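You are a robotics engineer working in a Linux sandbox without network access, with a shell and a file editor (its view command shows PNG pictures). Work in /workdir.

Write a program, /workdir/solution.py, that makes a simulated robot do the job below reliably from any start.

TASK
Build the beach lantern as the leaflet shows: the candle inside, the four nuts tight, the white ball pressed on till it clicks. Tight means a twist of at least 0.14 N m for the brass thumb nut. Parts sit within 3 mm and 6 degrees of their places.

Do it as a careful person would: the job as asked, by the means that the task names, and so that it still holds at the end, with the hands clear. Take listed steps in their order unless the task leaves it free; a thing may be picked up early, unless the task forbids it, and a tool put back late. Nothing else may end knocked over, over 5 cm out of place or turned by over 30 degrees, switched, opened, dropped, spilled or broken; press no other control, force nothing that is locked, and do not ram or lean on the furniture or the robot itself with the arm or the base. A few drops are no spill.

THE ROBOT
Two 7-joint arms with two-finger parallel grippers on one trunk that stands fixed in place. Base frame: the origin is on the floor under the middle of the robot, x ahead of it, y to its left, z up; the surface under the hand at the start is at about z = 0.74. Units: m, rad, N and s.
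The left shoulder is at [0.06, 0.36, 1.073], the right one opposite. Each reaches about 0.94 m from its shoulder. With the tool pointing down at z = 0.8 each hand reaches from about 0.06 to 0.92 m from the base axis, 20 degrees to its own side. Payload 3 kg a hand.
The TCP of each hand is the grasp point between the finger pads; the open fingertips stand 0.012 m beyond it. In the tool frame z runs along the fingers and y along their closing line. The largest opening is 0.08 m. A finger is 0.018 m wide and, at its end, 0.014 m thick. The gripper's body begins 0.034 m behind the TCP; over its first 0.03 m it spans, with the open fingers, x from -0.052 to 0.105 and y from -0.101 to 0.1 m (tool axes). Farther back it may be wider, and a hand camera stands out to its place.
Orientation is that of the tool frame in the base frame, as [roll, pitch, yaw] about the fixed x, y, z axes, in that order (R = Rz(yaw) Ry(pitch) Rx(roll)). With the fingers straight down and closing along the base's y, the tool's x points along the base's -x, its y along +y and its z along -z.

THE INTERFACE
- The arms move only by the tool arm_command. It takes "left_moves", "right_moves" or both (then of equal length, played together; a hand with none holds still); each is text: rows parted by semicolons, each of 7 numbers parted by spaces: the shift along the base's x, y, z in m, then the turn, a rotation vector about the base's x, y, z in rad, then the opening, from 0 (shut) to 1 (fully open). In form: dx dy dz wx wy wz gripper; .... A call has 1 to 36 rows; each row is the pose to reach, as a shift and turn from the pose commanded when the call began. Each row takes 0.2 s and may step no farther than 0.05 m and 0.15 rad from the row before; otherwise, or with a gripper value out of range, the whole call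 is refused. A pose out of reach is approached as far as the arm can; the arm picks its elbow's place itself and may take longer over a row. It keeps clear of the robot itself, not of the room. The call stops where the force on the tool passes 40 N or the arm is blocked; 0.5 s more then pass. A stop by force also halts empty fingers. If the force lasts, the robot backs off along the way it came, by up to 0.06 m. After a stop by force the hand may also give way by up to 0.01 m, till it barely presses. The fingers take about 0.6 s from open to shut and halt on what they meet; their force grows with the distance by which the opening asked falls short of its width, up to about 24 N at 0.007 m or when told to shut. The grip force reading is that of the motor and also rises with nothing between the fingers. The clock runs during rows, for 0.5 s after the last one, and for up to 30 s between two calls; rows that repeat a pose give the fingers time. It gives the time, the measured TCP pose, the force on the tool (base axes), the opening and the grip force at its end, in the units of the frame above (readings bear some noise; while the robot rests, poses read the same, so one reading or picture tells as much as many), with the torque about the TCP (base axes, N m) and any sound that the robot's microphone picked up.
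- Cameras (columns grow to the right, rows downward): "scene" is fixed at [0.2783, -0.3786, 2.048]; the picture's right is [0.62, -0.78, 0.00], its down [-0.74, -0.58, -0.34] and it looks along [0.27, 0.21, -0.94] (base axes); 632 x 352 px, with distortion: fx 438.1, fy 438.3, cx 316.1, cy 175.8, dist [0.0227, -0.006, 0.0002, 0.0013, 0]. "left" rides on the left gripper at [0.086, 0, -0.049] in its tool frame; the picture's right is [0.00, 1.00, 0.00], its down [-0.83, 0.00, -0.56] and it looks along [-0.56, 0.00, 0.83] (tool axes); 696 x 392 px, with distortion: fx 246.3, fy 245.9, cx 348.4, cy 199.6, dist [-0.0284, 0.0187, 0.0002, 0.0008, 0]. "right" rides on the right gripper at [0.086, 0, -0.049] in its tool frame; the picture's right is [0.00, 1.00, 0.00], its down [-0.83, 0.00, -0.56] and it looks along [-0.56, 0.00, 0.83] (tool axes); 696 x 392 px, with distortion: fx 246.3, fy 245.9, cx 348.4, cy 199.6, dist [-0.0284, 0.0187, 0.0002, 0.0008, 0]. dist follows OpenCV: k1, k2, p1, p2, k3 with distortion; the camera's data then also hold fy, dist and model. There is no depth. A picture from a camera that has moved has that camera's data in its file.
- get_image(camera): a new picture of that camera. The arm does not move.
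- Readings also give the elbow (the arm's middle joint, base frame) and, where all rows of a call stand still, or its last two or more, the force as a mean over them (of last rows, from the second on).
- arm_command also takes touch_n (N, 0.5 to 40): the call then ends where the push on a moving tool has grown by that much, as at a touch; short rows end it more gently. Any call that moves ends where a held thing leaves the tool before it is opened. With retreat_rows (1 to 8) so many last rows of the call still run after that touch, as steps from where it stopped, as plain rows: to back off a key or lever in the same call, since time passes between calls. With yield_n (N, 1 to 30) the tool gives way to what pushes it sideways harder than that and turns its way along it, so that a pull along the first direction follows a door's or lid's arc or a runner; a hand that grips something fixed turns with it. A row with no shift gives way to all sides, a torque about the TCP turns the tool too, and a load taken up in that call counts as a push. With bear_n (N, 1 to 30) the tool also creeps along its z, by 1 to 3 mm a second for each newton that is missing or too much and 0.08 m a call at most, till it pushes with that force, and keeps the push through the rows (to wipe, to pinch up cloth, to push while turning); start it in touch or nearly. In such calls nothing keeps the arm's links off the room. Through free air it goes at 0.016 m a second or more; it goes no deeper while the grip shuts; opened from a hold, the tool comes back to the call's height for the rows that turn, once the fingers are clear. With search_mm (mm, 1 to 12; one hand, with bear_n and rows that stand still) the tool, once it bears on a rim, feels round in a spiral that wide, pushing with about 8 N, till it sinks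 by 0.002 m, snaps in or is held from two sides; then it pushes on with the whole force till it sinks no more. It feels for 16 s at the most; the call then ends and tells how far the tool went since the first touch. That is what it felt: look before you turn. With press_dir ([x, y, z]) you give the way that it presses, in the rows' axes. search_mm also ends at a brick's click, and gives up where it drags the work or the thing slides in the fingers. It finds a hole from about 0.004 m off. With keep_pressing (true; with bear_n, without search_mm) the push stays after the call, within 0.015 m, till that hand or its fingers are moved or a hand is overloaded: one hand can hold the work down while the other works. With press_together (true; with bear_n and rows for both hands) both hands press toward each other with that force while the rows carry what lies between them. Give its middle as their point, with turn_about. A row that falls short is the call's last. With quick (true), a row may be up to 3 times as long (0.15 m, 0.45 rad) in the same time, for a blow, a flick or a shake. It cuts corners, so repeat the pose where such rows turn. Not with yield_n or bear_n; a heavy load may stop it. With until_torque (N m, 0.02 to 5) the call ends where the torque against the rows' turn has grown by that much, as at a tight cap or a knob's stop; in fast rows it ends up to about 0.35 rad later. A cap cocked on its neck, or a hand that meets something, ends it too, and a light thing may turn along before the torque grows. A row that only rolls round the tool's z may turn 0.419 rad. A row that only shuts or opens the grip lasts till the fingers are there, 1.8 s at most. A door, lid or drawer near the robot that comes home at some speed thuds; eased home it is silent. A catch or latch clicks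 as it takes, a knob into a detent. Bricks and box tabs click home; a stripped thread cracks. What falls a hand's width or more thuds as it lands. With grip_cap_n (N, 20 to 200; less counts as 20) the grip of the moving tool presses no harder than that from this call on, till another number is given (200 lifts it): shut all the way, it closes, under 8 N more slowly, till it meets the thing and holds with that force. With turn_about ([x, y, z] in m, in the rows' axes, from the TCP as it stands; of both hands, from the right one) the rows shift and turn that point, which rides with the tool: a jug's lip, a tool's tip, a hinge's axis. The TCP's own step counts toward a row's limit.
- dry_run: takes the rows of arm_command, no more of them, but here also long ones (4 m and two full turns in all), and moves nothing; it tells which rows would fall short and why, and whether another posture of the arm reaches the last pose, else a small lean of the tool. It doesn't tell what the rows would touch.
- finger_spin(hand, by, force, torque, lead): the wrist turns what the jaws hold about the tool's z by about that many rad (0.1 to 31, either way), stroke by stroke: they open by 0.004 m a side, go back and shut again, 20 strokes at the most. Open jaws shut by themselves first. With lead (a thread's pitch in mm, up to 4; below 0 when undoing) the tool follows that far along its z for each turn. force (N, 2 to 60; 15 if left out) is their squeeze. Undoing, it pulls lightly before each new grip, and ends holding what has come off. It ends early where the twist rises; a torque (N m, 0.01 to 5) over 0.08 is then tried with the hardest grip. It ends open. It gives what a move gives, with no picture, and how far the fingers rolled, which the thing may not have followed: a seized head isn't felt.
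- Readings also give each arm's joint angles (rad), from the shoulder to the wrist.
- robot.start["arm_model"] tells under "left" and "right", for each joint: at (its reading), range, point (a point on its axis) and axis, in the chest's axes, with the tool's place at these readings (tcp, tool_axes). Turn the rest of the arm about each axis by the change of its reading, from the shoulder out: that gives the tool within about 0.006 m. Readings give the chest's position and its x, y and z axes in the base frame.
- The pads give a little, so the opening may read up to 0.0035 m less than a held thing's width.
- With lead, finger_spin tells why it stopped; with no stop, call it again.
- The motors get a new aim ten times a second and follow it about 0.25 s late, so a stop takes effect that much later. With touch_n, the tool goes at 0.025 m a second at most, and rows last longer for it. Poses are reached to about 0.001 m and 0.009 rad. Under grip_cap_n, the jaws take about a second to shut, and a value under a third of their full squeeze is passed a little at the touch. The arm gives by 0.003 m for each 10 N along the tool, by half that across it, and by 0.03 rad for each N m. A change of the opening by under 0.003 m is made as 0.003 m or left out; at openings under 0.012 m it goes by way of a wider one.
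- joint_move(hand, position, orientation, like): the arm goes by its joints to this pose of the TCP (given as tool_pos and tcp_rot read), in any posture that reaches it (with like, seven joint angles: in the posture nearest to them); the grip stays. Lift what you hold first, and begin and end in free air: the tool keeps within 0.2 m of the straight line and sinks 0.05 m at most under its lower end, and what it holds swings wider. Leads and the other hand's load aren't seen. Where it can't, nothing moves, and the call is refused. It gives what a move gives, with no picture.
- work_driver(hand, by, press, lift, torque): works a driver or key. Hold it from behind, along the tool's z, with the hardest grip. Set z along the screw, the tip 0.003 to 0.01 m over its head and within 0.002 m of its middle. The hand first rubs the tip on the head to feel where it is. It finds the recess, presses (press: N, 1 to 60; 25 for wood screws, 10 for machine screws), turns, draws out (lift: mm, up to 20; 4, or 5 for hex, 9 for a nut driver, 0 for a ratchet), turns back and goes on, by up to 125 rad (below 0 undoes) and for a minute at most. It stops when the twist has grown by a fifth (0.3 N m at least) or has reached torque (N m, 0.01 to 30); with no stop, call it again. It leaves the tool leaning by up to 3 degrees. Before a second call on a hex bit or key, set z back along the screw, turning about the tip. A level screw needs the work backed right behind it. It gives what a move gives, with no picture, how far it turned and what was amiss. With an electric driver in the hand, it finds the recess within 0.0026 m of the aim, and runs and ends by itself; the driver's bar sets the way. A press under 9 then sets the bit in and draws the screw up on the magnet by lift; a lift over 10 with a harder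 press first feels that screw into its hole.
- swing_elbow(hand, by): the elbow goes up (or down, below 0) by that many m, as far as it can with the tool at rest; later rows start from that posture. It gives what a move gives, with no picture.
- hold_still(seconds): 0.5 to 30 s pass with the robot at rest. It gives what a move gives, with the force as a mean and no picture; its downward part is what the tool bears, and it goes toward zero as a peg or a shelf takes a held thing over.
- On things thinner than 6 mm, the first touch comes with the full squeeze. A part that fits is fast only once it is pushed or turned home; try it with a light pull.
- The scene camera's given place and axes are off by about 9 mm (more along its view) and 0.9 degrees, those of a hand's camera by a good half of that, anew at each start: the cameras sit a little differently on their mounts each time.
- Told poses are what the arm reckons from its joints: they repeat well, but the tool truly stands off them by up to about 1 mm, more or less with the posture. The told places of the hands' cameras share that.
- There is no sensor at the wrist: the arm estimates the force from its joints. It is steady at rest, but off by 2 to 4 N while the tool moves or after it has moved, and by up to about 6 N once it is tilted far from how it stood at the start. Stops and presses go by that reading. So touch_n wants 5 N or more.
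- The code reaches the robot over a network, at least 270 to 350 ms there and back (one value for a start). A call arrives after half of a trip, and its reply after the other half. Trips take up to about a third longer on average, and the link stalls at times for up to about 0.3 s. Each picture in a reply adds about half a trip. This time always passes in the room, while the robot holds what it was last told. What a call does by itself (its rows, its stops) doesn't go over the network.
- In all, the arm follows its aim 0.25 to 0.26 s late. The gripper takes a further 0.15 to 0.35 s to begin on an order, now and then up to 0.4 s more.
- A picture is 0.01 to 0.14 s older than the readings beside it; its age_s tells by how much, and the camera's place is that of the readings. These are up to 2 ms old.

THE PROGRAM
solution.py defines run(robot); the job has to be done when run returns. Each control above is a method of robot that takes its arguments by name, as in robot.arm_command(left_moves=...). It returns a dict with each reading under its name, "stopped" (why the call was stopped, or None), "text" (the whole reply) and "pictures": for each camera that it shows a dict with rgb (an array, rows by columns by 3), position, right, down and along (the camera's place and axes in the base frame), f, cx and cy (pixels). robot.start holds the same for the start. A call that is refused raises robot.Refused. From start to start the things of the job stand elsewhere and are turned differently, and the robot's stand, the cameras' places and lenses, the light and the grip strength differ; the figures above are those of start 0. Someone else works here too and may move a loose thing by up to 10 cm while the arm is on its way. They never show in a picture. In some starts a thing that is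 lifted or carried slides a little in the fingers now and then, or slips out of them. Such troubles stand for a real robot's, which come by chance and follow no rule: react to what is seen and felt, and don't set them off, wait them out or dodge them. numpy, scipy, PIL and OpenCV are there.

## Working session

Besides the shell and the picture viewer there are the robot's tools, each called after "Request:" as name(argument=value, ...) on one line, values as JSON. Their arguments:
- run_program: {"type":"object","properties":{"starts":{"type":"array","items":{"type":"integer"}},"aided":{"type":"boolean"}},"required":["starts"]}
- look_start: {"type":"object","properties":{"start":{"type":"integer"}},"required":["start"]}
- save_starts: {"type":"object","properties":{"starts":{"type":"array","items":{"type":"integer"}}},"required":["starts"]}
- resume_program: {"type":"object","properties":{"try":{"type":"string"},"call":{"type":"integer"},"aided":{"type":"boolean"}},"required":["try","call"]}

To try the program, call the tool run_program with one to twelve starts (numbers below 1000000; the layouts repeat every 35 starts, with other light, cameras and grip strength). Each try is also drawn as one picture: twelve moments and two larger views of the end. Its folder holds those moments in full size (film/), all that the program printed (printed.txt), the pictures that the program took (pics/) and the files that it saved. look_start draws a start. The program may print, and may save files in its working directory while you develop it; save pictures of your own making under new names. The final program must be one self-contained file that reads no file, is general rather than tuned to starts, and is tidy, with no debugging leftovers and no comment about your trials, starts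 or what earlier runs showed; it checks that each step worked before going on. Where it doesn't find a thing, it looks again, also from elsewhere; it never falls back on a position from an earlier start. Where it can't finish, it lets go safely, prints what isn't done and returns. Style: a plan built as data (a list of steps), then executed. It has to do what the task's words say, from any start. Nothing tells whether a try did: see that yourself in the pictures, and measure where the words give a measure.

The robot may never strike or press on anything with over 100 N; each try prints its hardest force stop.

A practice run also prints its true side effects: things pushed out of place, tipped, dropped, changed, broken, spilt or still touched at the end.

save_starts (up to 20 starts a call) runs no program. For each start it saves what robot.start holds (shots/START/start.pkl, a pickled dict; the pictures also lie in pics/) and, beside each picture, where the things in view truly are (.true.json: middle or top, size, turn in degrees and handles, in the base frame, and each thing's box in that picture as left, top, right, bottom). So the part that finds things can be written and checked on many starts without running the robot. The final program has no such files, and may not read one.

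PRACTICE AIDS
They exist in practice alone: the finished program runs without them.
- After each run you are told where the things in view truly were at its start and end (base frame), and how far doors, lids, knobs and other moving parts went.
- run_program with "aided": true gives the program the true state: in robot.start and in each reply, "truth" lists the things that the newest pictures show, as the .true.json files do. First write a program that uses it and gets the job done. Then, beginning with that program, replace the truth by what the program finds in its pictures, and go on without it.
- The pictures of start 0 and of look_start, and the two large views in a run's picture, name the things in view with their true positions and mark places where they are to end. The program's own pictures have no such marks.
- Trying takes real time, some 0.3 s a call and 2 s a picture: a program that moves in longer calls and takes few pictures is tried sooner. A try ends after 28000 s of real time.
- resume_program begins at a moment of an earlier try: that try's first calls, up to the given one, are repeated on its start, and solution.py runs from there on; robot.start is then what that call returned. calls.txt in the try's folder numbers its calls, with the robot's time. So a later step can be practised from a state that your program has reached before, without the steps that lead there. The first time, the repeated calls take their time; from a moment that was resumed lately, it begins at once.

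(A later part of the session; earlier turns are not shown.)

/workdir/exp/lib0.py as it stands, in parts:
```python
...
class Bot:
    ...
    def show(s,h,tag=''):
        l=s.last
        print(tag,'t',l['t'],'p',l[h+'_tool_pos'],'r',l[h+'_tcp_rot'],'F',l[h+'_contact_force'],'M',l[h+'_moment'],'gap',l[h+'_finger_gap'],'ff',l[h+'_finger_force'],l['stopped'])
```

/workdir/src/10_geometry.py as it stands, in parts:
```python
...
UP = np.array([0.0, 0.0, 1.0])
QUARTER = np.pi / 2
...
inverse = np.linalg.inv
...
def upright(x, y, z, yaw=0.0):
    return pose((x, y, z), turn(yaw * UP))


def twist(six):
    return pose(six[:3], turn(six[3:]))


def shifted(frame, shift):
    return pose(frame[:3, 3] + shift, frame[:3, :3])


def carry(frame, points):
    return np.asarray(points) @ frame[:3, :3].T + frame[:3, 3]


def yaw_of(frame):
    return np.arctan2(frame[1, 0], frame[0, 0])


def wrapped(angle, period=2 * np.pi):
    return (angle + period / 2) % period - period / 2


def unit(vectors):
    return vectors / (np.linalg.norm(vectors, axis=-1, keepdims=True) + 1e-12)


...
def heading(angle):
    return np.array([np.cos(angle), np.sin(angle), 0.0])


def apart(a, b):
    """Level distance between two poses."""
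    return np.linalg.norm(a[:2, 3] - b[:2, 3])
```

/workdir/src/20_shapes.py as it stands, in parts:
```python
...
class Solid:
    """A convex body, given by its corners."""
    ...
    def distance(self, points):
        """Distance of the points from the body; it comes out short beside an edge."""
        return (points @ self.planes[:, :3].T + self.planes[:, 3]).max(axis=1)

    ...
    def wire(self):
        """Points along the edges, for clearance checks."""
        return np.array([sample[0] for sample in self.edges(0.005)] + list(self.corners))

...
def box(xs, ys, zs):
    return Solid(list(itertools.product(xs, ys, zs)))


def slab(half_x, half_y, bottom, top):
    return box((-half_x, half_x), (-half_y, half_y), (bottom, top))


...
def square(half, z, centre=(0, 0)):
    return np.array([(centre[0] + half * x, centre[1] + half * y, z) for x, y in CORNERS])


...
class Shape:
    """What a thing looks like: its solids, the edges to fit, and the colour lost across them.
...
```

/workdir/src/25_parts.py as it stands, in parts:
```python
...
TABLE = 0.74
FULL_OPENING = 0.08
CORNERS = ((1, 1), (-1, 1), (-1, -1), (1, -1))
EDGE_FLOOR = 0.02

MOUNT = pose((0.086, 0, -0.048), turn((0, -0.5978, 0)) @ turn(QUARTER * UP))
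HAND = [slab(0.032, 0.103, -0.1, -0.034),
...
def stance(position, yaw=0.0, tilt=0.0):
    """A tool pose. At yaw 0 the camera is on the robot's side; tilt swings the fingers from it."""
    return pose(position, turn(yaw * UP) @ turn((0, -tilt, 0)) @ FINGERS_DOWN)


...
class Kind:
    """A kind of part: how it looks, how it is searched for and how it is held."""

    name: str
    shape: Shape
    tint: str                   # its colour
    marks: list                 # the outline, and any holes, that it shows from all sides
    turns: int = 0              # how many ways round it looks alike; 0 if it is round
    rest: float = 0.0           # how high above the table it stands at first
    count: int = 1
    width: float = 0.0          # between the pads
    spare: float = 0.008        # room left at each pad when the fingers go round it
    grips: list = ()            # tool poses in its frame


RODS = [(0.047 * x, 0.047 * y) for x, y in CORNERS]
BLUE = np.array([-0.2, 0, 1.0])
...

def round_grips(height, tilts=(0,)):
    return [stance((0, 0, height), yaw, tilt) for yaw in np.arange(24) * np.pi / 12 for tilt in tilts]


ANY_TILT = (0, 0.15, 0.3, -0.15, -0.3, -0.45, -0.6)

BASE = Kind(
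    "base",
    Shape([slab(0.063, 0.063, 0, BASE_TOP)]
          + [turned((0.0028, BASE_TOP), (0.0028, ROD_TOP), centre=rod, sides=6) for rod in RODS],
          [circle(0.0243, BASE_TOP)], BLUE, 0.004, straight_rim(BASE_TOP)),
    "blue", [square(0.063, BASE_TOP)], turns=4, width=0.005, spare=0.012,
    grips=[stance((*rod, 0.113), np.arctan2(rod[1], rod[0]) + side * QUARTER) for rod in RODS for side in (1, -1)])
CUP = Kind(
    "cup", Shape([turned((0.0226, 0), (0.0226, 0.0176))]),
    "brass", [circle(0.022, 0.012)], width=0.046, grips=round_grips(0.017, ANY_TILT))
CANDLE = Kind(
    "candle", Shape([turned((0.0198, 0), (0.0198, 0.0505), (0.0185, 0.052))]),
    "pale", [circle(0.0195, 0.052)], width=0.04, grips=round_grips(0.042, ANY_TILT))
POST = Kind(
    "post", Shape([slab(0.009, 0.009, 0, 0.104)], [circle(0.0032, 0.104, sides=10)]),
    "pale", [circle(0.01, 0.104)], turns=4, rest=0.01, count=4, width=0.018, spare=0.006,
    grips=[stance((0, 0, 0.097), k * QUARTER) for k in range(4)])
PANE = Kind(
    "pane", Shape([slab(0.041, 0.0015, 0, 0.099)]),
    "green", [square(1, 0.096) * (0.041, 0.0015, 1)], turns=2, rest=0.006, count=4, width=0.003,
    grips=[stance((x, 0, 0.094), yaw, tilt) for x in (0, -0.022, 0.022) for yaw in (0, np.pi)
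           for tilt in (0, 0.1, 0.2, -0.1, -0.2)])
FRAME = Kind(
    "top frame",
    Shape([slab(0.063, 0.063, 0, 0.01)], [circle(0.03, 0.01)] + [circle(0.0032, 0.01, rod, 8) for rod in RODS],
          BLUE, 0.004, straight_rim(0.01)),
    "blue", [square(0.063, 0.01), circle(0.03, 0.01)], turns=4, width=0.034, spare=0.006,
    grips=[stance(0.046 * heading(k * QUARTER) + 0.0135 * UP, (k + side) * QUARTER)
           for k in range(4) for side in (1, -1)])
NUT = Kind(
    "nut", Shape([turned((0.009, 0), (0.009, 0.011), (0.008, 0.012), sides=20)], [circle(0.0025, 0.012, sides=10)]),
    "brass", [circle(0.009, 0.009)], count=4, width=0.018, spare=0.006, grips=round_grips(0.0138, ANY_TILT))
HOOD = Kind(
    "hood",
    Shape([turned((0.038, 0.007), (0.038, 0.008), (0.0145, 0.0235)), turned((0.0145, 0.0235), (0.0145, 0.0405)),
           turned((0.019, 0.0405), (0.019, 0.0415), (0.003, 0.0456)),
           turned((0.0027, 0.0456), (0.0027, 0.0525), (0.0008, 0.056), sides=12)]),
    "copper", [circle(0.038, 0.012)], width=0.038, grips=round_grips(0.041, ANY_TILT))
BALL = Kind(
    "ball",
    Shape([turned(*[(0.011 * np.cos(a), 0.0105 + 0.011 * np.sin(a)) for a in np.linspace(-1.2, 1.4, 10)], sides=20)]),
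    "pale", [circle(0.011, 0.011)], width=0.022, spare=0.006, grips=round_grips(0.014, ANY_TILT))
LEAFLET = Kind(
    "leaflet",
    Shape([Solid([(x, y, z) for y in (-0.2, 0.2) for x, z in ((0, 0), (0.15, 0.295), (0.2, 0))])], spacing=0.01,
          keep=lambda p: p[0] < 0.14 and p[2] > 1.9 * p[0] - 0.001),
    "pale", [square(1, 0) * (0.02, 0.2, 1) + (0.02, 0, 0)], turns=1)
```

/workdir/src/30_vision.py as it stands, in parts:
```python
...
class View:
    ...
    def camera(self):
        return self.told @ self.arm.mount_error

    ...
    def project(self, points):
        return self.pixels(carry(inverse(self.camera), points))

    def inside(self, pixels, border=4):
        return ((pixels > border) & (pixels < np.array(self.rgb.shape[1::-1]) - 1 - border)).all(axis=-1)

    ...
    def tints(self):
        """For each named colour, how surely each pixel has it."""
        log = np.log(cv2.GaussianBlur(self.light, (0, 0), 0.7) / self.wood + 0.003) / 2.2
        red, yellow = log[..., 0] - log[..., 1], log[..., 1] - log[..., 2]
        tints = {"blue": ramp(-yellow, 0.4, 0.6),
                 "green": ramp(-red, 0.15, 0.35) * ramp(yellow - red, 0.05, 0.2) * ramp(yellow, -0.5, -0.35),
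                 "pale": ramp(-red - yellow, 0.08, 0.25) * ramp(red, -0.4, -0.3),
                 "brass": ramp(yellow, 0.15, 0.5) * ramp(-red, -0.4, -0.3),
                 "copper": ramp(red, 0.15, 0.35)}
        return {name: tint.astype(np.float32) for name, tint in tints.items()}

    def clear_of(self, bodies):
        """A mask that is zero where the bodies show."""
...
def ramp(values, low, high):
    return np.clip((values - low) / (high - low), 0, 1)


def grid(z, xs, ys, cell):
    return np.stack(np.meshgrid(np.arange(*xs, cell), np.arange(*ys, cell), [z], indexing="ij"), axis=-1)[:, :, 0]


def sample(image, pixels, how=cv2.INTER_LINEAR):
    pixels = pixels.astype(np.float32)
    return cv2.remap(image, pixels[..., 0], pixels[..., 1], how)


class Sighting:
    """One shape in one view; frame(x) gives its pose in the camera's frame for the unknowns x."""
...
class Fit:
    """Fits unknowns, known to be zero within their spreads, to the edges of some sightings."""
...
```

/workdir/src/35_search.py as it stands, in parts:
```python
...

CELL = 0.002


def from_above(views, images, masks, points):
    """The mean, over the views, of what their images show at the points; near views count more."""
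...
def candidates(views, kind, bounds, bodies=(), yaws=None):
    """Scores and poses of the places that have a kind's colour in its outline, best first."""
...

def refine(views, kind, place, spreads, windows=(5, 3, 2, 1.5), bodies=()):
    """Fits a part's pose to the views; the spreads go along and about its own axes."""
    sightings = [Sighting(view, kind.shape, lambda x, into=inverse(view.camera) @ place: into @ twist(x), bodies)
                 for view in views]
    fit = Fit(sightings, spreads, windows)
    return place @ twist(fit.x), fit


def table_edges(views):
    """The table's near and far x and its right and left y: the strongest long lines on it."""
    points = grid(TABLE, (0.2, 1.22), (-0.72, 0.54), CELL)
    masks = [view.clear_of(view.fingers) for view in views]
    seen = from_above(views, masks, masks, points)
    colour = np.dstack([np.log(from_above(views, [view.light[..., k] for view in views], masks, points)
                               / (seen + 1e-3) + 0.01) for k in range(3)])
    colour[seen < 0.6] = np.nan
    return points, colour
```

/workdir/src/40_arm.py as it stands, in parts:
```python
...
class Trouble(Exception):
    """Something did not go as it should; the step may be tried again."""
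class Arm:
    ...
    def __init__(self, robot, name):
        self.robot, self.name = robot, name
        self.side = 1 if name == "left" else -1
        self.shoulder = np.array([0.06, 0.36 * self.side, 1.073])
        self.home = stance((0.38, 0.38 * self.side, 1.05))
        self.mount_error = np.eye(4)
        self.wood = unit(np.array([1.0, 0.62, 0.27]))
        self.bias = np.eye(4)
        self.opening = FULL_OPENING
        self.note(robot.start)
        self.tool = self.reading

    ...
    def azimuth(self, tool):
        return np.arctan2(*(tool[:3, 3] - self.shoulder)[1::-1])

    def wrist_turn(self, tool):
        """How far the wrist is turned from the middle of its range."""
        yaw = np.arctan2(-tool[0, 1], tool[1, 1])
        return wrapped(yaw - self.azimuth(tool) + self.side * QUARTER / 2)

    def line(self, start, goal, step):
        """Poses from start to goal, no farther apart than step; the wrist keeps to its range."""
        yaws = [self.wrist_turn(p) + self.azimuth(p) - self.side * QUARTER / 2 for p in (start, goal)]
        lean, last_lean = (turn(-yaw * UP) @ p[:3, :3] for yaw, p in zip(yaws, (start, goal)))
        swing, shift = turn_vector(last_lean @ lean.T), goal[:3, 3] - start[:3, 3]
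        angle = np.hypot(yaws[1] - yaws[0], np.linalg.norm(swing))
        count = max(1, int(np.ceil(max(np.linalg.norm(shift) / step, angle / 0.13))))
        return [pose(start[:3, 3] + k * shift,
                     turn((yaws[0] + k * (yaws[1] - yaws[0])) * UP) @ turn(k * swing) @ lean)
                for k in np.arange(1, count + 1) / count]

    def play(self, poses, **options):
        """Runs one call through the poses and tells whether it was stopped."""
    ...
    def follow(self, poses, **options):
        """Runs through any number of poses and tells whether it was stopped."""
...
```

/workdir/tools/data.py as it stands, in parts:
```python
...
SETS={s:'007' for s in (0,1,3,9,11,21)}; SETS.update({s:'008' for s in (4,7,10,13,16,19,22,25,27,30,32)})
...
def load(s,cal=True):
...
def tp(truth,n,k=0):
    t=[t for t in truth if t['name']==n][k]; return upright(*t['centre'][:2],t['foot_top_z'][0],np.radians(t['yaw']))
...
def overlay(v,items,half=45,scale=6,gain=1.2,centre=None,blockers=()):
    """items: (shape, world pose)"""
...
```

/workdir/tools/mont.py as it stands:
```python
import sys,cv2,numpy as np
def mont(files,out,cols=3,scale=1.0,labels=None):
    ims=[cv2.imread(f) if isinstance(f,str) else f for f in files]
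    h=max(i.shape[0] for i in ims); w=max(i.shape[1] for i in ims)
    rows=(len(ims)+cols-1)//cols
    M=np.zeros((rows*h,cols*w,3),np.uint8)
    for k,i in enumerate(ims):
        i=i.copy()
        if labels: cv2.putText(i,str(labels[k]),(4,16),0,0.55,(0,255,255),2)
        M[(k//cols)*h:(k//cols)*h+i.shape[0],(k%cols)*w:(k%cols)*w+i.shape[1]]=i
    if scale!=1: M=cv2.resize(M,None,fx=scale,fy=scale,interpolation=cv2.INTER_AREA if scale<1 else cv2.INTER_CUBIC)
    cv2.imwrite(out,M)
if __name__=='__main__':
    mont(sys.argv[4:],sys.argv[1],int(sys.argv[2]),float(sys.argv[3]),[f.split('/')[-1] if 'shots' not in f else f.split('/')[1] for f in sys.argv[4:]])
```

```bash
cd /workdir; python - <<'E'
s=open('src/25_parts.py').read()
a=s.index('LEAFLET = Kind(')
s=s[:a]+'''LEAFLET = Kind(
    "leaflet",
    Shape([Solid([(x, y, z) for y in (-0.209, 0.209) for x, z in ((0, 0), (0.156, 0.3), (0.2, 0))])],
          tone=BLUE, spacing=0.01, keep=lambda p: p[0] < 0.14 and p[2] > 1.9 * p[0] - 0.001),
    "pale", [square(1, 0) * (0.02, 0.209, 1) + (0.02, 0, 0)], turns=1)
'''
open('src/25_parts.py','w').write(s)
s=open('src/35_search.py').read()
a=s.index('def table_edges')
s=s[:a]+'''def table_bounds(views):
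    """The table's front edge and its right and left edges: the strongest long lines near them."""
    points = grid(TABLE, (0.2, 1.0), (-0.72, 0.54), CELL)
    masks = [view.clear_of(view.fingers) for view in views]
    seen = from_above(views, masks, masks, points)
    colour = np.dstack([np.log(from_above(views, [view.light[..., k] for view in views], masks, points)
                               / (seen + 1e-3) + 0.01) for k in range(3)])
    colour[seen < 0.6] = np.nan

    def edge(strips, places, low, high):
        change = np.linalg.norm(np.nan_to_num(strips[4:] - strips[:-4]).mean(axis=1), axis=-1)
        places = places[2:-2]
        return places[(change * (places > low) * (places < high)).argmax()]

    xs, ys = points[:, 0, 0], points[0, :, 1]
    lengthwise = colour[xs > 0.4].swapaxes(0, 1)
    return (edge(colour[:, np.abs(ys) < 0.4], xs, 0.2, 0.42),
            edge(lengthwise, ys, -0.72, -0.45), edge(lengthwise, ys, 0.28, 0.54))


def find_leaflet(views):
    _, place = candidates(views, LEAFLET, ((0.6, 1.1), (-0.45, 0.35)), yaws=np.linspace(-0.15, 0.15, 11))[0]
    fits = [refine(views, LEAFLET, shifted(place, (0, y, 0)), (0.02, 0.03, FIXED, FIXED, FIXED, 0.05), (12, 8, 5, 3, 2))
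            for y in (-0.03, 0, 0.03, 0.06)]
    return max(fits, key=lambda pair: pair[1].share)[0]
'''
s=s.replace("CELL = 0.002\n","CELL = 0.002\nFIXED = 1e-6\n")
open('src/35_search.py','w').write(s)
E
cat > tools/det1.py <<'E'
exec(open('/workdir/tools/data.py').read())
NAMES={BASE:'lantern base',FRAME:'top frame',POST:'grooved post',PANE:'sea-glass pane',HOOD:'copper hood',CANDLE:'cream votive candle',CUP:'brass candle cup',NUT:'brass thumb nut',BALL:'ball'}
def job(s):
    V,arms,truth=load(s); t0=time.time()
    front,right,left=table_bounds(V); leaf=find_leaflet(V)
    bounds=((front,leaf[0,3]+0.19),(right,left)); bodies=[(LEAFLET.shape.solids[0],leaf)]; out=[]
    for K,n in NAMES.items():
        C=candidates(V,K,bounds,bodies); sel=[]
        for sc,p in C:
            if all(apart(p,q)>(0.03 if K in(PANE,POST) else 0.9*np.ptp(K.marks[0][:,0])) for _,q in sel): sel.append((sc,p))
            if len(sel)>K.count: break
        T=[tp(truth,n,k) for k in range(sum(t['name']==n for t in truth))]; E=[];SH=[];Y=[]
        for sc,p in sel[:K.count]:
            sp={POST:[.004,.004,.0005,.005,.005,.3],PANE:[.01,.004,.0005,.04,.005,.1],NUT:[.004,.004,.006,FIXED,FIXED,FIXED]}.get(K,[.005,.005,.0005,FIXED,FIXED,.1 if K.turns else FIXED])
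            p,f=max((refine(V,K,p@upright(0,0,0,y),sp,(4,3,2,1.5),[]) for y in ((0,.5,1.0) if K is POST else (0,))),key=lambda r:r[1].share)
            SH.append(f.share)
            if T:
                c=carry(p,[0,0,K.shape.height/2]); t=min(T,key=lambda t:apart(t,p)); E.append(np.linalg.norm(c[:2]-t[:2,3])*1e3 if K is not NUT else np.linalg.norm(p[:3,3]-t[:3,3])*1e3)
                if K.turns: Y.append(abs(np.degrees(wrapped(yaw_of(p)-yaw_of(t),2*np.pi/K.turns))))
            if K not in(FRAME,): bodies+=[(so,p) for so in K.shape.solids]
        if K is NUT and len(E)>3: E=sorted(E)[:3]
        out.append('%s %.2f/%.2f s%.2f e%.1f%s'%(K.name[-5:],sel[:K.count][-1][0],sel[K.count][0] if len(sel)>K.count else 0,min(SH),max(E or [0]),' y%d'%max(Y) if Y else ''))
    return '%d %s %.0fs'%(s,'|'.join(out),time.time()-t0)
if __name__=='__main__':
    import multiprocessing as mp
    for r in mp.Pool(2).imap(job,list(SETS)): print(r)
E
OMP_NUM_THREADS=1 OPENBLAS_NUM_THREADS=1 python tools/det1.py
```

```text
0 base 0.85/0.64 s0.85 e0.4 y0|frame 0.87/0.00 s0.91 e0.8 y0|post 0.62/0.39 s0.79 e0.7 y0|pane 0.31/0.30 s0.22 e35.5 y56|hood 0.68/0.12 s0.77 e0.5|andle 0.82/0.39 s0.53 e0.3|cup 0.68/0.25 s0.76 e0.9|nut 0.62/0.36 s0.69 e1.7|ball 0.74/0.51 s0.62 e0.0 13s
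1 base 0.89/0.63 s0.78 e0.4 y0|frame 0.87/0.00 s0.93 e1.0 y0|post 0.69/0.41 s0.73 e1.6 y1|pane 0.28/0.23 s0.24 e36.9 y64|hood 0.64/0.26 s0.83 e1.1|andle 0.71/0.22 s0.63 e2.6|cup 0.73/0.24 s0.66 e1.1|nut 0.78/0.32 s0.82 e1.2|ball 0.84/0.31 s0.58 e0.0 12s
3 base 0.87/0.60 s0.84 e0.2 y0|frame 0.87/0.00 s0.96 e0.8 y0|post 0.64/0.51 s0.84 e0.9 y0|pane 0.25/0.21 s0.29 e83.6 y54|hood 0.65/0.34 s0.83 e1.0|andle 0.82/0.28 s0.69 e0.8|cup 0.48/0.24 s0.40 e15.1|nut 0.64/0.44 s0.84 e0.5|ball 0.72/0.28 s0.74 e0.0 12s
9 base 0.88/0.62 s0.88 e0.6 y0|frame 0.89/0.00 s0.92 e0.9 y0|post 0.60/0.35 s0.78 e1.2 y0|pane 0.31/0.28 s0.26 e38.5 y73|hood 0.58/0.31 s0.77 e2.2|andle 0.89/0.25 s0.54 e0.6|cup 0.51/0.26 s0.91 e1.8|nut 0.73/0.29 s0.79 e0.9|ball 0.77/0.26 s0.66 e0.0 12s
11 base 0.87/0.64 s0.89 e0.3 y0|frame 0.89/0.00 s0.95 e0.4 y0|post 0.64/0.43 s0.74 e1.0 y1|pane 0.22/0.18 s0.58 e2.6 y0|hood 0.67/0.25 s0.85 e0.5|andle 0.90/0.34 s0.65 e0.6|cup 0.65/0.26 s0.33 e11.4|nut 0.63/0.35 s0.77 e0.4|ball 0.78/0.28 s0.65 e0.0 12s
21 base 0.89/0.52 s0.84 e0.6 y0|frame 0.76/0.00 s0.89 e0.8 y0|post 0.64/0.47 s0.70 e0.9 y1|pane 0.32/0.25 s0.24 e40.0 y66|hood 0.59/0.29 s0.79 e0.7|andle 0.92/0.42 s0.69 e0.2|cup 0.70/0.25 s0.92 e0.5|nut 0.73/0.33 s0.63 e0.8|ball 0.81/0.35 s0.60 e0.0 12s
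4 base 0.87/0.62 s0.82 e0.2 y0|frame 0.88/0.00 s0.93 e0.8 y0|post 0.64/0.39 s0.64 e1.4 y7|pane 0.31/0.22 s0.29 e32.4 y48|hood 0.56/0.30 s0.82 e1.7|andle 0.84/0.32 s0.63 e0.7|cup 0.51/0.26 s0.96 e1.2|nut 0.73/0.31 s0.83 e1.2|ball 0.86/0.26 s0.62 e0.0 12s
7 base 0.87/0.55 s0.85 e0.3 y0|frame 0.83/0.00 s0.96 e1.0 y0|post 0.66/0.40 s0.78 e0.9 y0|pane 0.32/0.30 s0.36 e30.7 y53|hood 0.53/0.37 s0.76 e1.0|andle 0.91/0.35 s0.68 e0.5|cup 0.60/0.30 s0.45 e13.5|nut 0.72/0.35 s0.55 e7.0|ball 0.81/0.38 s0.56 e0.0 12s
10 base 0.87/0.58 s0.84 e0.0 y0|frame 0.81/0.00 s0.91 e0.5 y0|post 0.64/0.48 s0.79 e1.0 y1|pane 0.19/0.17 s0.57 e1.4 y0|hood 0.61/0.29 s0.75 e0.1|andle 0.81/0.25 s0.74 e0.1|cup 0.61/0.25 s0.40 e10.7|nut 0.62/0.35 s0.73 e1.0|ball 0.85/0.27 s0.53 e0.0 11s
13 base 0.86/0.63 s0.89 e0.6 y0|frame 0.88/0.00 s0.96 e0.1 y0|post 0.64/0.42 s0.57 e1.6 y14|pane 0.33/0.32 s0.53 e0.9 y0|hood 0.58/0.32 s0.82 e0.6|andle 0.90/0.28 s0.67 e0.5|cup 0.45/0.25 s0.40 e14.2|nut 0.56/0.27 s0.76 e0.6|ball 0.80/0.25 s0.55 e0.0 11s
16 base 0.89/0.64 s0.88 e0.0 y0|frame 0.89/0.00 s0.94 e0.6 y0|post 0.61/0.35 s0.81 e0.7 y0|pane 0.28/0.27 s0.23 e104.4 y49|hood 0.60/0.29 s0.81 e0.7|andle 0.89/0.21 s0.69 e0.4|cup 0.50/0.25 s0.33 e7.6|nut 0.70/0.30 s0.84 e0.7|ball 0.85/0.29 s0.52 e0.0 12s
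19 base 0.88/0.64 s0.85 e0.7 y0|frame 0.88/0.00 s0.92 e0.3 y0|post 0.64/0.38 s0.70 e1.1 y2|pane 0.35/0.28 s0.34 e35.0 y57|hood 0.63/0.17 s0.78 e0.2|andle 0.89/0.30 s0.71 e0.9|cup 0.60/0.24 s0.81 e0.6|nut 0.80/0.39 s0.73 e1.7|ball 0.80/0.31 s0.54 e0.0 12s
22 base 0.86/0.64 s0.85 e0.6 y0|frame 0.89/0.00 s0.89 e1.0 y0|post 0.59/0.43 s0.81 e0.6 y0|pane 0.22/0.19 s0.59 e0.8 y0|hood 0.65/0.17 s0.81 e1.3|andle 0.87/0.28 s0.70 e0.3|cup 0.70/0.25 s0.86 e0.4|nut 0.68/0.26 s0.73 e1.4|ball 0.85/0.22 s0.54 e0.0 12s
25 base 0.88/0.49 s0.86 e0.9 y0|frame 0.80/0.00 s0.93 e0.4 y0|post 0.59/0.46 s0.74 e1.6 y1|pane 0.28/0.22 s0.52 e2.9 y1|hood 0.59/0.32 s0.75 e0.8|andle 0.92/0.32 s0.70 e0.4|cup 0.66/0.28 s0.39 e7.0|nut 0.69/0.21 s0.64 e1.2|ball 0.85/0.25 s0.55 e0.0 12s
27 base 0.87/0.64 s0.93 e0.4 y0|frame 0.88/0.00 s0.96 e0.6 y0|post 0.65/0.35 s0.73 e1.0 y1|pane 0.32/0.28 s0.55 e2.1 y0|hood 0.64/0.16 s0.84 e0.9|andle 0.90/0.30 s0.70 e1.0|cup 0.62/0.25 s0.86 e0.8|nut 0.67/0.27 s0.70 e2.2|ball 0.74/0.24 s0.61 e0.0 12s
30 base 0.85/0.64 s0.89 e0.3 y0|frame 0.88/0.00 s0.94 e0.6 y0|post 0.60/0.39 s0.70 e0.6 y0|pane 0.27/0.25 s0.54 e1.7 y1|hood 0.64/0.19 s0.80 e0.8|andle 0.92/0.26 s0.51 e0.9|cup 0.68/0.26 s0.88 e0.6|nut 0.64/0.24 s0.65 e1.7|ball 0.77/0.24 s0.60 e0.0 12s
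32 base 0.88/0.64 s0.86 e0.1 y0|frame 0.88/0.00 s0.95 e0.7 y0|post 0.65/0.41 s0.80 e0.8 y1|pane 0.22/0.18 s0.59 e1.0 y1|hood 0.68/0.44 s0.85 e0.5|andle 0.75/0.21 s0.66 e2.2|cup 0.49/0.24 s0.39 e23.5|nut 0.60/0.44 s0.70 e1.0|ball 0.84/0.23 s0.56 e0.0 11s
```

```bash
cd /workdir; cat > tools/dbg.py <<'E'
exec(open('/workdir/tools/data.py').read())
ims=[]
for s in (3,11,32):
    V,arms,truth=load(s); T=tp(truth,'brass candle cup'); x,y=T[:2,3]
    C=candidates(V,CUP,((x-.08,x+.08),(y-.08,y+.08)))
    p,f=refine(V,CUP,C[0][1],[.005,.005,.0005,FIXED,FIXED,FIXED],(4,3,2,1.5))
    print(s,C[0][0],(C[0][1]-T)[:2,3]*1e3,(p-T)[:3,3]*1e3,f.share)
    vs=sorted([v for v in V if v.inside(v.project(T[:3,3]),30)],key=lambda v:apart(v.camera,T))
    for v in vs[:9:2]: ims.append(cv2.resize(overlay(v,[(CUP.shape,T)],None),(300,300)))
mont(ims,'/workdir/view/a.png',5,1)
E
python tools/dbg.py
```

```text
3 0.4760757 [-8. 12.] [-1.269  1.106  0.423] 0.719672131147541
11 0.654025 [ 4. 10.] [ 4.407  7.965 -0.828] 0.34186046511627904
32 0.4901618 [-18.  10.] [-20.767  10.898  -0.329] 0.3923512747875354
```

View /workdir/view/a.png

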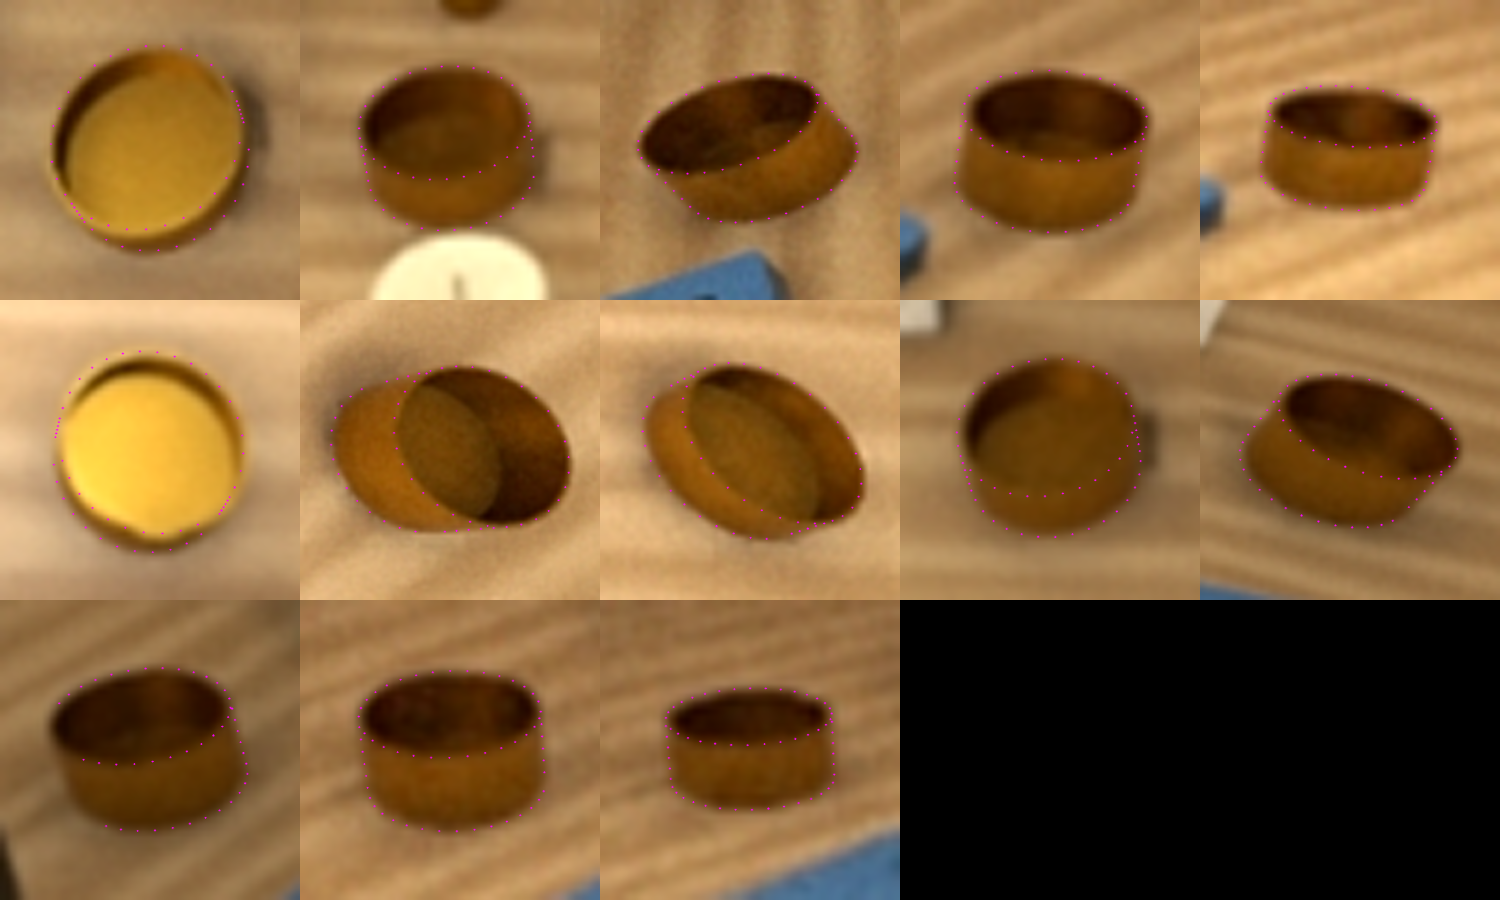

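```bash
cd /workdir; python - <<'E'
s=open('src/30_vision.py').read()
s=s.replace('''        tints = {"blue"''','''        dark = ramp(np.median(log[..., 1]) - log[..., 1], 0.8, 1.2) * ramp(red, 0, 0.1)
        tints = {"blue"''').replace('''ramp(yellow, 0.15, 0.5) * ramp(-red, -0.4, -0.3),''','''np.maximum(ramp(yellow, 0.15, 0.5), dark),''')
open('src/30_vision.py','w').write(s)

s=open('src/25_parts.py').read()
s=s.replace('''    return [stance((0, 0, height), yaw, tilt) for yaw in np.arange(24) * np.pi / 12 for tilt in tilts]''','''    """Grips from all round, none so low that a corner of a finger would meet the table."""
    return [stance((0, 0, max(height, 0.0018 + 0.012 * np.cos(tilt) + 0.009 * abs(np.sin(tilt)))), yaw, tilt)
            for yaw in np.arange(24) * np.pi / 12 for tilt in tilts]''').replace("def round_grips(height, tilts=(0,)):","def round_grips(height, tilts=(0, 0.15, 0.3, -0.15, -0.3, -0.45, -0.6)):").replace(", ANY_TILT","").replace('''ANY_TILT = (0, 0.15, 0.3, -0.15, -0.3, -0.45, -0.6)

''','')
s=s.replace('''    grips: list = ()            # tool poses in its frame
''','''    grips: list = ()            # tool poses in its frame
    play: tuple = (0.0005, FIXED, FIXED, FIXED)     # doubt about its height, leans and turn at rest
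''').replace("EDGE_FLOOR = 0.02\n","EDGE_FLOOR = 0.02\nFIXED = 1e-6\n")
s=s.replace('turns=4, width=0.005, spare=0.012,','turns=4, width=0.005, spare=0.012, play=(0.0005, 0.002, 0.002, 0.1),')
s=s.replace('width=0.018, spare=0.006,\n    grips=[stance((0, 0, 0.097)','width=0.018, spare=0.006,\n    play=(0.0005, 0.005, 0.005, 0.3), grips=[stance((0, 0, 0.097)')
s=s.replace('count=4, width=0.003,\n','count=4, width=0.003,\n    play=(0.0005, 0.04, 0.005, 0.1),\n')
s=s.replace('turns=4, width=0.034, spare=0.006,\n','turns=4, width=0.034, spare=0.006,\n    play=(0.0005, 0.002, 0.002, 0.1),\n')
s=s.replace('spare=0.006, grips=round_grips(0.0138))','spare=0.006, grips=round_grips(0.0138),\n    play=(0.006, FIXED, FIXED, FIXED))')
open('src/25_parts.py','w').write(s)

s=open('src/35_search.py').read()
s=s.replace("FIXED = 1e-6\n","")
a=s.index('def refine('); b=s.index('def table_bounds')
s=s[:a]+'''def refine(views, kind, place, spreads, windows=(5, 3, 2, 1.5), bodies=(), about=None):
    """Fits a part's pose to the views; the spreads go along and about its own axes, or those given."""
    about = place if about is None else about
    part = inverse(about) @ place
    fit = Fit([Sighting(view, kind.shape, lambda x, into=inverse(view.camera) @ about: into @ twist(x) @ part, bodies)
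               for view in views], spreads, windows)
    return about @ twist(fit.x) @ part, fit


def find(views, kind, count, bounds, bodies):
    """Up to so many poses at which both the colour and the edges of a kind of part show."""
    found = []
    options = candidates(views, kind, bounds, bodies)[:24 if kind is PANE else count + 3]
    for score, place in options:
        if score > 0.4 * options[0][0] and score > (0.1 if kind is PANE else 0.3):
            near = sorted(views, key=lambda view: not view.inside(view.project(place[:3, 3]), 10))[:14]
            fits = [refine(near, kind, place @ upright(0, 0, 0, yaw), (0.008, 0.008, *kind.play), (6, 4, 3, 2, 1.5))
                    for yaw in ((0, 0.4, 0.8, 1.2) if kind is POST else (0,))]
            place, fit = max(fits, key=lambda pair: pair[1].share)
            if fit.share > 0.45:
                found.append((fit.share + (kind is not PANE) * score, place))
    chosen = []
    for _, place in sorted(found, key=lambda pair: -pair[0]):
        if all(apart(place, other) > (0.04 if kind is PANE else 0.015) for other in chosen):
            chosen.append(by_grooves(views, place) if kind is POST else place)
    return chosen[:count]


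def by_grooves(views, place):
    """A post's pose, turned so that its grooves face its x and y."""
    sides = [0.0074 * heading(k * QUARTER) for k in range(4)]
    corners = [(0.0062 * x, 0.0062 * y, 0) for x, y in CORNERS]
    points = carry(place, np.array([sides + corners]) + POST.shape.height * UP)
    notch = np.zeros(4)
    for view in views:
        pixels = view.project(points)
        if view.inside(pixels).all():
            colours = np.log(sample(view.light, pixels)[0] + 0.01)
            notch += (np.linalg.norm(colours[:4] - np.median(colours[4:], axis=0), axis=1).clip(0, 1)
                      / np.linalg.norm(view.camera[:3, 3] - points[0, 0]) ** 3)
    return place @ upright(0, 0, 0, QUARTER * (notch + np.roll(notch, -1)).argmax())


def calibrate(views, plates):
    """Fits each camera's true place on its hand together with the places of the blue plates."""
    arms = list(dict.fromkeys(view.arm for view in views))

    def frame(view, number):
        own, plate = 6 * arms.index(view.arm), 6 * (len(arms) + number)
        return lambda x: inverse(view.told @ twist(x[own:own + 6])) @ plates[number][1] @ twist(x[plate:plate + 6])

    fit = Fit([Sighting(view, kind.shape, frame(view, k)) for view in views for k, (kind, _) in enumerate(plates)],
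              [0.01] * 6 * len(arms) + [0.02, 0.02, 0.0002, 0.001, 0.001, 0.1] * len(plates),
              (20, 14, 10, 6, 4, 2, 1.5, 1.5))
    for k, arm in enumerate(arms):
        arm.mount_error = twist(fit.x[6 * k:6 * k + 6])
    return fit


'''+s[b:]
open('src/35_search.py','w').write(s)

s=open('src/40_arm.py').read()
s=s.replace('''        self.opening = FULL_OPENING
''','''        self.opening = FULL_OPENING
        self.held = None
''')
s=s.replace('''    def line(self''','''    def stretch(self, tool):
        """Distance from the shoulder to the wrist."""
        axis = tool[:3, 2]
        flange = tool[:3, 3] - 0.207 * axis - self.shoulder
        return np.linalg.norm(flange - 0.088 * unit(flange - axis * (flange @ axis)))

    def strain(self, tool):
        """How awkward a pose is, and the way up from it; infinite where the arm can't take it."""
        stretch = max(self.stretch(tool), self.stretch(shifted(tool, (0.99 - tool[2, 3]) * UP)))
        wrist = abs(self.wrist_turn(tool))
        lean = tool[:2, 2]
        outward = lean @ heading(self.azimuth(tool))[:2]
        if stretch > 0.71 or wrist > 2.65 or np.linalg.norm(lean) - outward > 0.32 or self.side * tool[1, 3] < -0.16:
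            return np.inf
        return 15 * max(0, stretch - 0.65) + 0.12 * max(0, wrist - 0.8) ** 2 + 2.5 * np.linalg.norm(lean)

    def line(self''')
s+='''
    def feel(self, goal, step=0.004, force=6):
        """Moves gently to the goal and tells whether it touched something on the way."""
        return self.follow(self.line(self.tool, goal, step) + [goal], touch_n=force)

    def set_fingers(self, opening):
        self.opening = opening
        self.play([self.tool])
'''
open('src/40_arm.py','w').write(s)
E
cat > src/50_scene.py <<'E'


# ---------------------------------------------------------------------------------------------
# What stands where, and how much room that leaves
# ---------------------------------------------------------------------------------------------

@dataclass(eq=False)
class Part:
    kind: Kind
    place: np.ndarray

    def bodies(self, frame=np.eye(4)):
        return [(solid, frame @ self.place) for solid in self.kind.shape.solids]


class Clutter:
    """Bodies, each a solid with its pose, made ready for clearance checks."""

    def __init__(self, bodies):
        self.bodies = [(solid, inverse(place)) for solid, place in bodies]
        wires = [carry(place, solid.wire) for solid, place in bodies]
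        self.boxes = np.array([(wire.min(axis=0), wire.max(axis=0)) for wire in wires])
        self.points = np.vstack(wires)

    def room(self, other, frame, most=0.03):
        """The gap between these bodies and the others, which are placed at the frame."""
        return min(self.gap_to(carry(frame, other.points), most),
                   other.gap_to(carry(inverse(frame), self.points), most))

    def gap_to(self, points, most):
        points = points[((points > self.boxes.min(axis=(0, 1)) - most) & (points < self.boxes.max(axis=(0, 1)) + most)).all(axis=1)]
        if len(points):
            near = ((self.boxes[:, 0] - most < points.max(axis=0)) & (self.boxes[:, 1] + most > points.min(axis=0))).all(axis=1)
            for k in np.flatnonzero(near):
                solid, into = self.bodies[k]
                most = min(most, solid.distance(carry(into, points)).min())
        return most


def fixed_together(solids):
    return [(solid, np.eye(4)) for solid in solids]


class Scene:
    """The parts and the fixtures, as last seen. Built parts have their places in the base's frame."""

    def __init__(self):
        self.base = None
        self.loose, self.built, self.fixtures = [], [], []
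        self.bounds = None

    def furnish(self, views):
        """Finds the table's edges, the leaflet and the walls."""
        front, right, left = table_bounds(views)
        leaflet = find_leaflet(views)
        back = leaflet[0, 3] + 0.2
        self.bounds = (front, back - 0.01), (right, left)
        self.fixtures = Part(LEAFLET, leaflet).bodies() + fixed_together(
            [box((front, back), (right - 0.1, right - 0.005), (TABLE, 1.3)),
             box((back, back + 0.1), (right, left), (TABLE, 1.3))])

    def add_racks(self):
        """Takes the racks to lie under the rows of posts and panes."""
        for kind, half_width, overhang, height in ((POST, 0.018, 0.03, 0.01), (PANE, 0.057, 0.03, 0.02)):
            row = np.array([part.place[:2, 3] for part in self.of_kind(kind)])
            if len(row) > 1:
                along = np.linalg.svd(row - row.mean(axis=0))[2][0]
                self.fixtures.append((slab(np.ptp(row @ along) / 2 + overhang, half_width, 0, height),
                                      upright(*row.mean(axis=0), TABLE, np.arctan2(along[1], along[0]))))

    def identify(self, views):
        """Finds the base and the loose parts afresh; each hides its place from those after it."""
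        bodies = self.fixtures[:1]
        if not self.built or self.base is None:
            places = find(views, BASE, 1, self.bounds, bodies)
            self.base = Part(BASE, places[0]) if places else self.base
        if self.base is None:
            raise Trouble("the base is not to be seen")
        bodies = bodies + self.lantern()
        self.loose = []
        for kind in (FRAME, POST, PANE, HOOD, CANDLE, CUP, NUT, BALL):
            missing = kind.count - sum(part.kind is kind for part in self.built)
            for place in find(views, kind, missing, self.bounds, bodies) if missing else []:
                self.loose.append(Part(kind, place))
                if kind is not FRAME:
                    bodies = bodies + self.loose[-1].bodies()

    def of_kind(self, kind):
        return [part for part in [self.base] + self.loose if part.kind is kind]

    def lantern(self):
        return self.base.bodies() + [body for part in self.built for body in part.bodies(self.base.place)]

    def bodies(self, without=None):
        return (self.fixtures + ([] if without is self.base else self.lantern())
                + [body for part in self.loose if part is not without for body in part.bodies()])
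E
cat > tools/det2.py <<'E'
exec(open('/workdir/tools/data.py').read())
NAMES={BASE:'lantern base',FRAME:'top frame',POST:'grooved post',PANE:'sea-glass pane',HOOD:'copper hood',CANDLE:'cream votive candle',CUP:'brass candle cup',NUT:'brass thumb nut',BALL:'ball'}
def job(s):
    V,arms,truth=load(s,False); t0=time.time(); sv=[v for v in V if v.tag=='survey']
    b=((0.3,1.0),(-0.6,0.36)); plates=[(K,candidates(sv,K,b)[0][1]) for K in(BASE,FRAME)]
    f=calibrate(V,plates); sc=Scene(); sc.furnish(V); sc.identify(V); sc.add_racks(); out=['cal %.2f'%f.share]
    for K,n in NAMES.items():
        T=[tp(truth,n,k) for k in range(sum(t['name']==n for t in truth))]; P=[p.place for p in sc.of_kind(K)]; E=[];Y=[]
        for t in T:
            if not P: break
            p=min(P,key=lambda p:apart(t,p)); c=carry(p,[0,0,K.shape.height/2])
            E.append(np.linalg.norm(c[:2]-t[:2,3])*1e3 if K is not NUT else np.linalg.norm(p[:3,3]-t[:3,3])*1e3)
            if K.turns: Y.append(abs(np.degrees(wrapped(yaw_of(p)-yaw_of(t),2*np.pi/(1 if K is POST else K.turns)))))
        out.append('%s%s %.1f%s'%(K.name[-5:],'' if len(P)==K.count else ' ONLY %d'%len(P),max(E or [0]),' y%d'%max(Y) if Y else ''))
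    pickle.dump(dict(bounds=sc.bounds,fixtures=[(so.corners,p) for so,p in sc.fixtures],parts=[(p.kind.name,p.place) for p in [sc.base]+sc.loose]),open(f'/workdir/tools/scenes/{s}.pkl','wb'))
    return '%d %s %s %.0fs'%(s,'|'.join(out),[p.place[:2,3] for p in sc.of_kind(BALL)],time.time()-t0)
if __name__=='__main__':
    import multiprocessing as mp
    for r in mp.Pool(2).imap(job,[int(a) for a in sys.argv[1:]] or list(SETS)): print(r)
E
mkdir -p tools/scenes; OMP_NUM_THREADS=1 OPENBLAS_NUM_THREADS=1 python tools/det2.py
```

```text
0 cal 0.53|base 2.0 y0|frame 3.3 y0|post 2.0 y0|pane ONLY 2 51.3 y1|hood 3.4|andle ONLY 0 0.0|cup 1.6|nut 3.2|ball ONLY 0 0.0 [] 19s
1 cal 0.87|base 0.5 y0|frame 1.0 y0|post 1.4 y0|pane ONLY 3 50.7 y0|hood 1.0|andle 2.3|cup 1.4|nut 1.2|ball 0.0 [array([ 0.748, -0.1  ])] 16s
3 cal 0.91|base 0.2 y0|frame 0.8 y0|post 0.9 y0|pane 2.1 y0|hood 1.0|andle 0.8|cup 0.4|nut 0.5|ball 0.0 [array([ 0.881, -0.455])] 19s
9 cal 0.88|base 0.7 y0|frame 0.8 y0|post 1.1 y0|pane 1.2 y1|hood 2.1|andle 0.5|cup 1.9|nut 1.1|ball 0.0 [array([ 0.84 , -0.378])] 18s
11 cal 0.92|base 0.2 y0|frame 0.4 y0|post 1.0 y1|pane 2.6 y0|hood 0.5|andle 0.5|cup 1.1|nut 0.4|ball 0.0 [array([ 0.795, -0.358])] 18s
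21 cal 0.87|base 0.6 y0|frame 0.7 y0|post 0.8 y1|pane 1.5 y0|hood 0.8|andle 0.2|cup 0.4|nut 0.7|ball 0.0 [array([ 0.617, -0.319])] 19s
4 cal 0.87|base 0.4 y0|frame 0.7 y0|post 1.4 y7|pane 2.7 y2|hood 1.7|andle 0.7|cup 1.3|nut 1.2|ball 0.0 [array([ 0.569, -0.166])] 19s
7 cal 0.90|base 0.1 y0|frame 1.1 y0|post 0.9 y154|pane 2.9 y1|hood 0.9|andle 0.5|cup 1.1|nut 0.7|ball 0.0 [array([ 0.534, -0.349])] 18s
10 cal 0.88|base 0.1 y0|frame 0.4 y0|post 1.0 y1|pane 1.4 y0|hood 0.0|andle 0.2|cup 0.2|nut 0.9|ball 0.0 [array([ 0.639, -0.028])] 17s
13 cal 0.93|base 0.5 y0|frame 0.1 y0|post 3.7 y75|pane 1.0 y0|hood 0.6|andle 0.4|cup 0.7|nut 0.5|ball 0.0 [array([ 0.601, -0.112])] 17s
16 cal 0.91|base 0.2 y0|frame 0.7 y0|post 0.7 y0|pane 2.8 y1|hood 0.7|andle 0.3|cup 0.6|nut 0.6|ball 0.0 [array([ 0.697, -0.186])] 21s
19 cal 0.89|base 0.6 y0|frame 0.4 y0|post 1.2 y3|pane 1.8 y0|hood 0.2|andle 0.9|cup 0.6|nut 1.7|ball 0.0 [array([ 0.611, -0.266])] 18s
22 cal 0.87|base 0.6 y0|frame 1.0 y0|post 0.6 y0|pane 0.8 y0|hood 1.3|andle 0.3|cup 0.4|nut 1.5|ball 0.0 [array([ 0.563, -0.181])] 18s
25 cal 0.88|base 0.9 y0|frame 0.6 y0|post 1.6 y1|pane 3.0 y1|hood 0.8|andle 0.4|cup 1.2|nut 1.7|ball 0.0 [array([ 0.528, -0.12 ])] 19s
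27 cal 0.94|base 0.3 y0|frame 0.5 y0|post 1.0 y1|pane 2.4 y0|hood 0.9|andle 1.0|cup 0.8|nut 2.2|ball 0.0 [array([ 0.892, -0.409])] 19s
30 cal 0.92|base 0.4 y0|frame 0.6 y0|post 0.7 y0|pane 1.7 y1|hood 0.8|andle 0.9|cup 0.8|nut 1.7|ball 0.0 [array([ 0.675, -0.407])] 19s
32 cal 0.91|base 0.3 y0|frame 0.8 y0|post 0.8 y1|pane 0.9 y1|hood 0.5|andle 2.3|cup 1.0|nut 1.0|ball 0.0 [array([ 0.811, -0.041])] 19s
```

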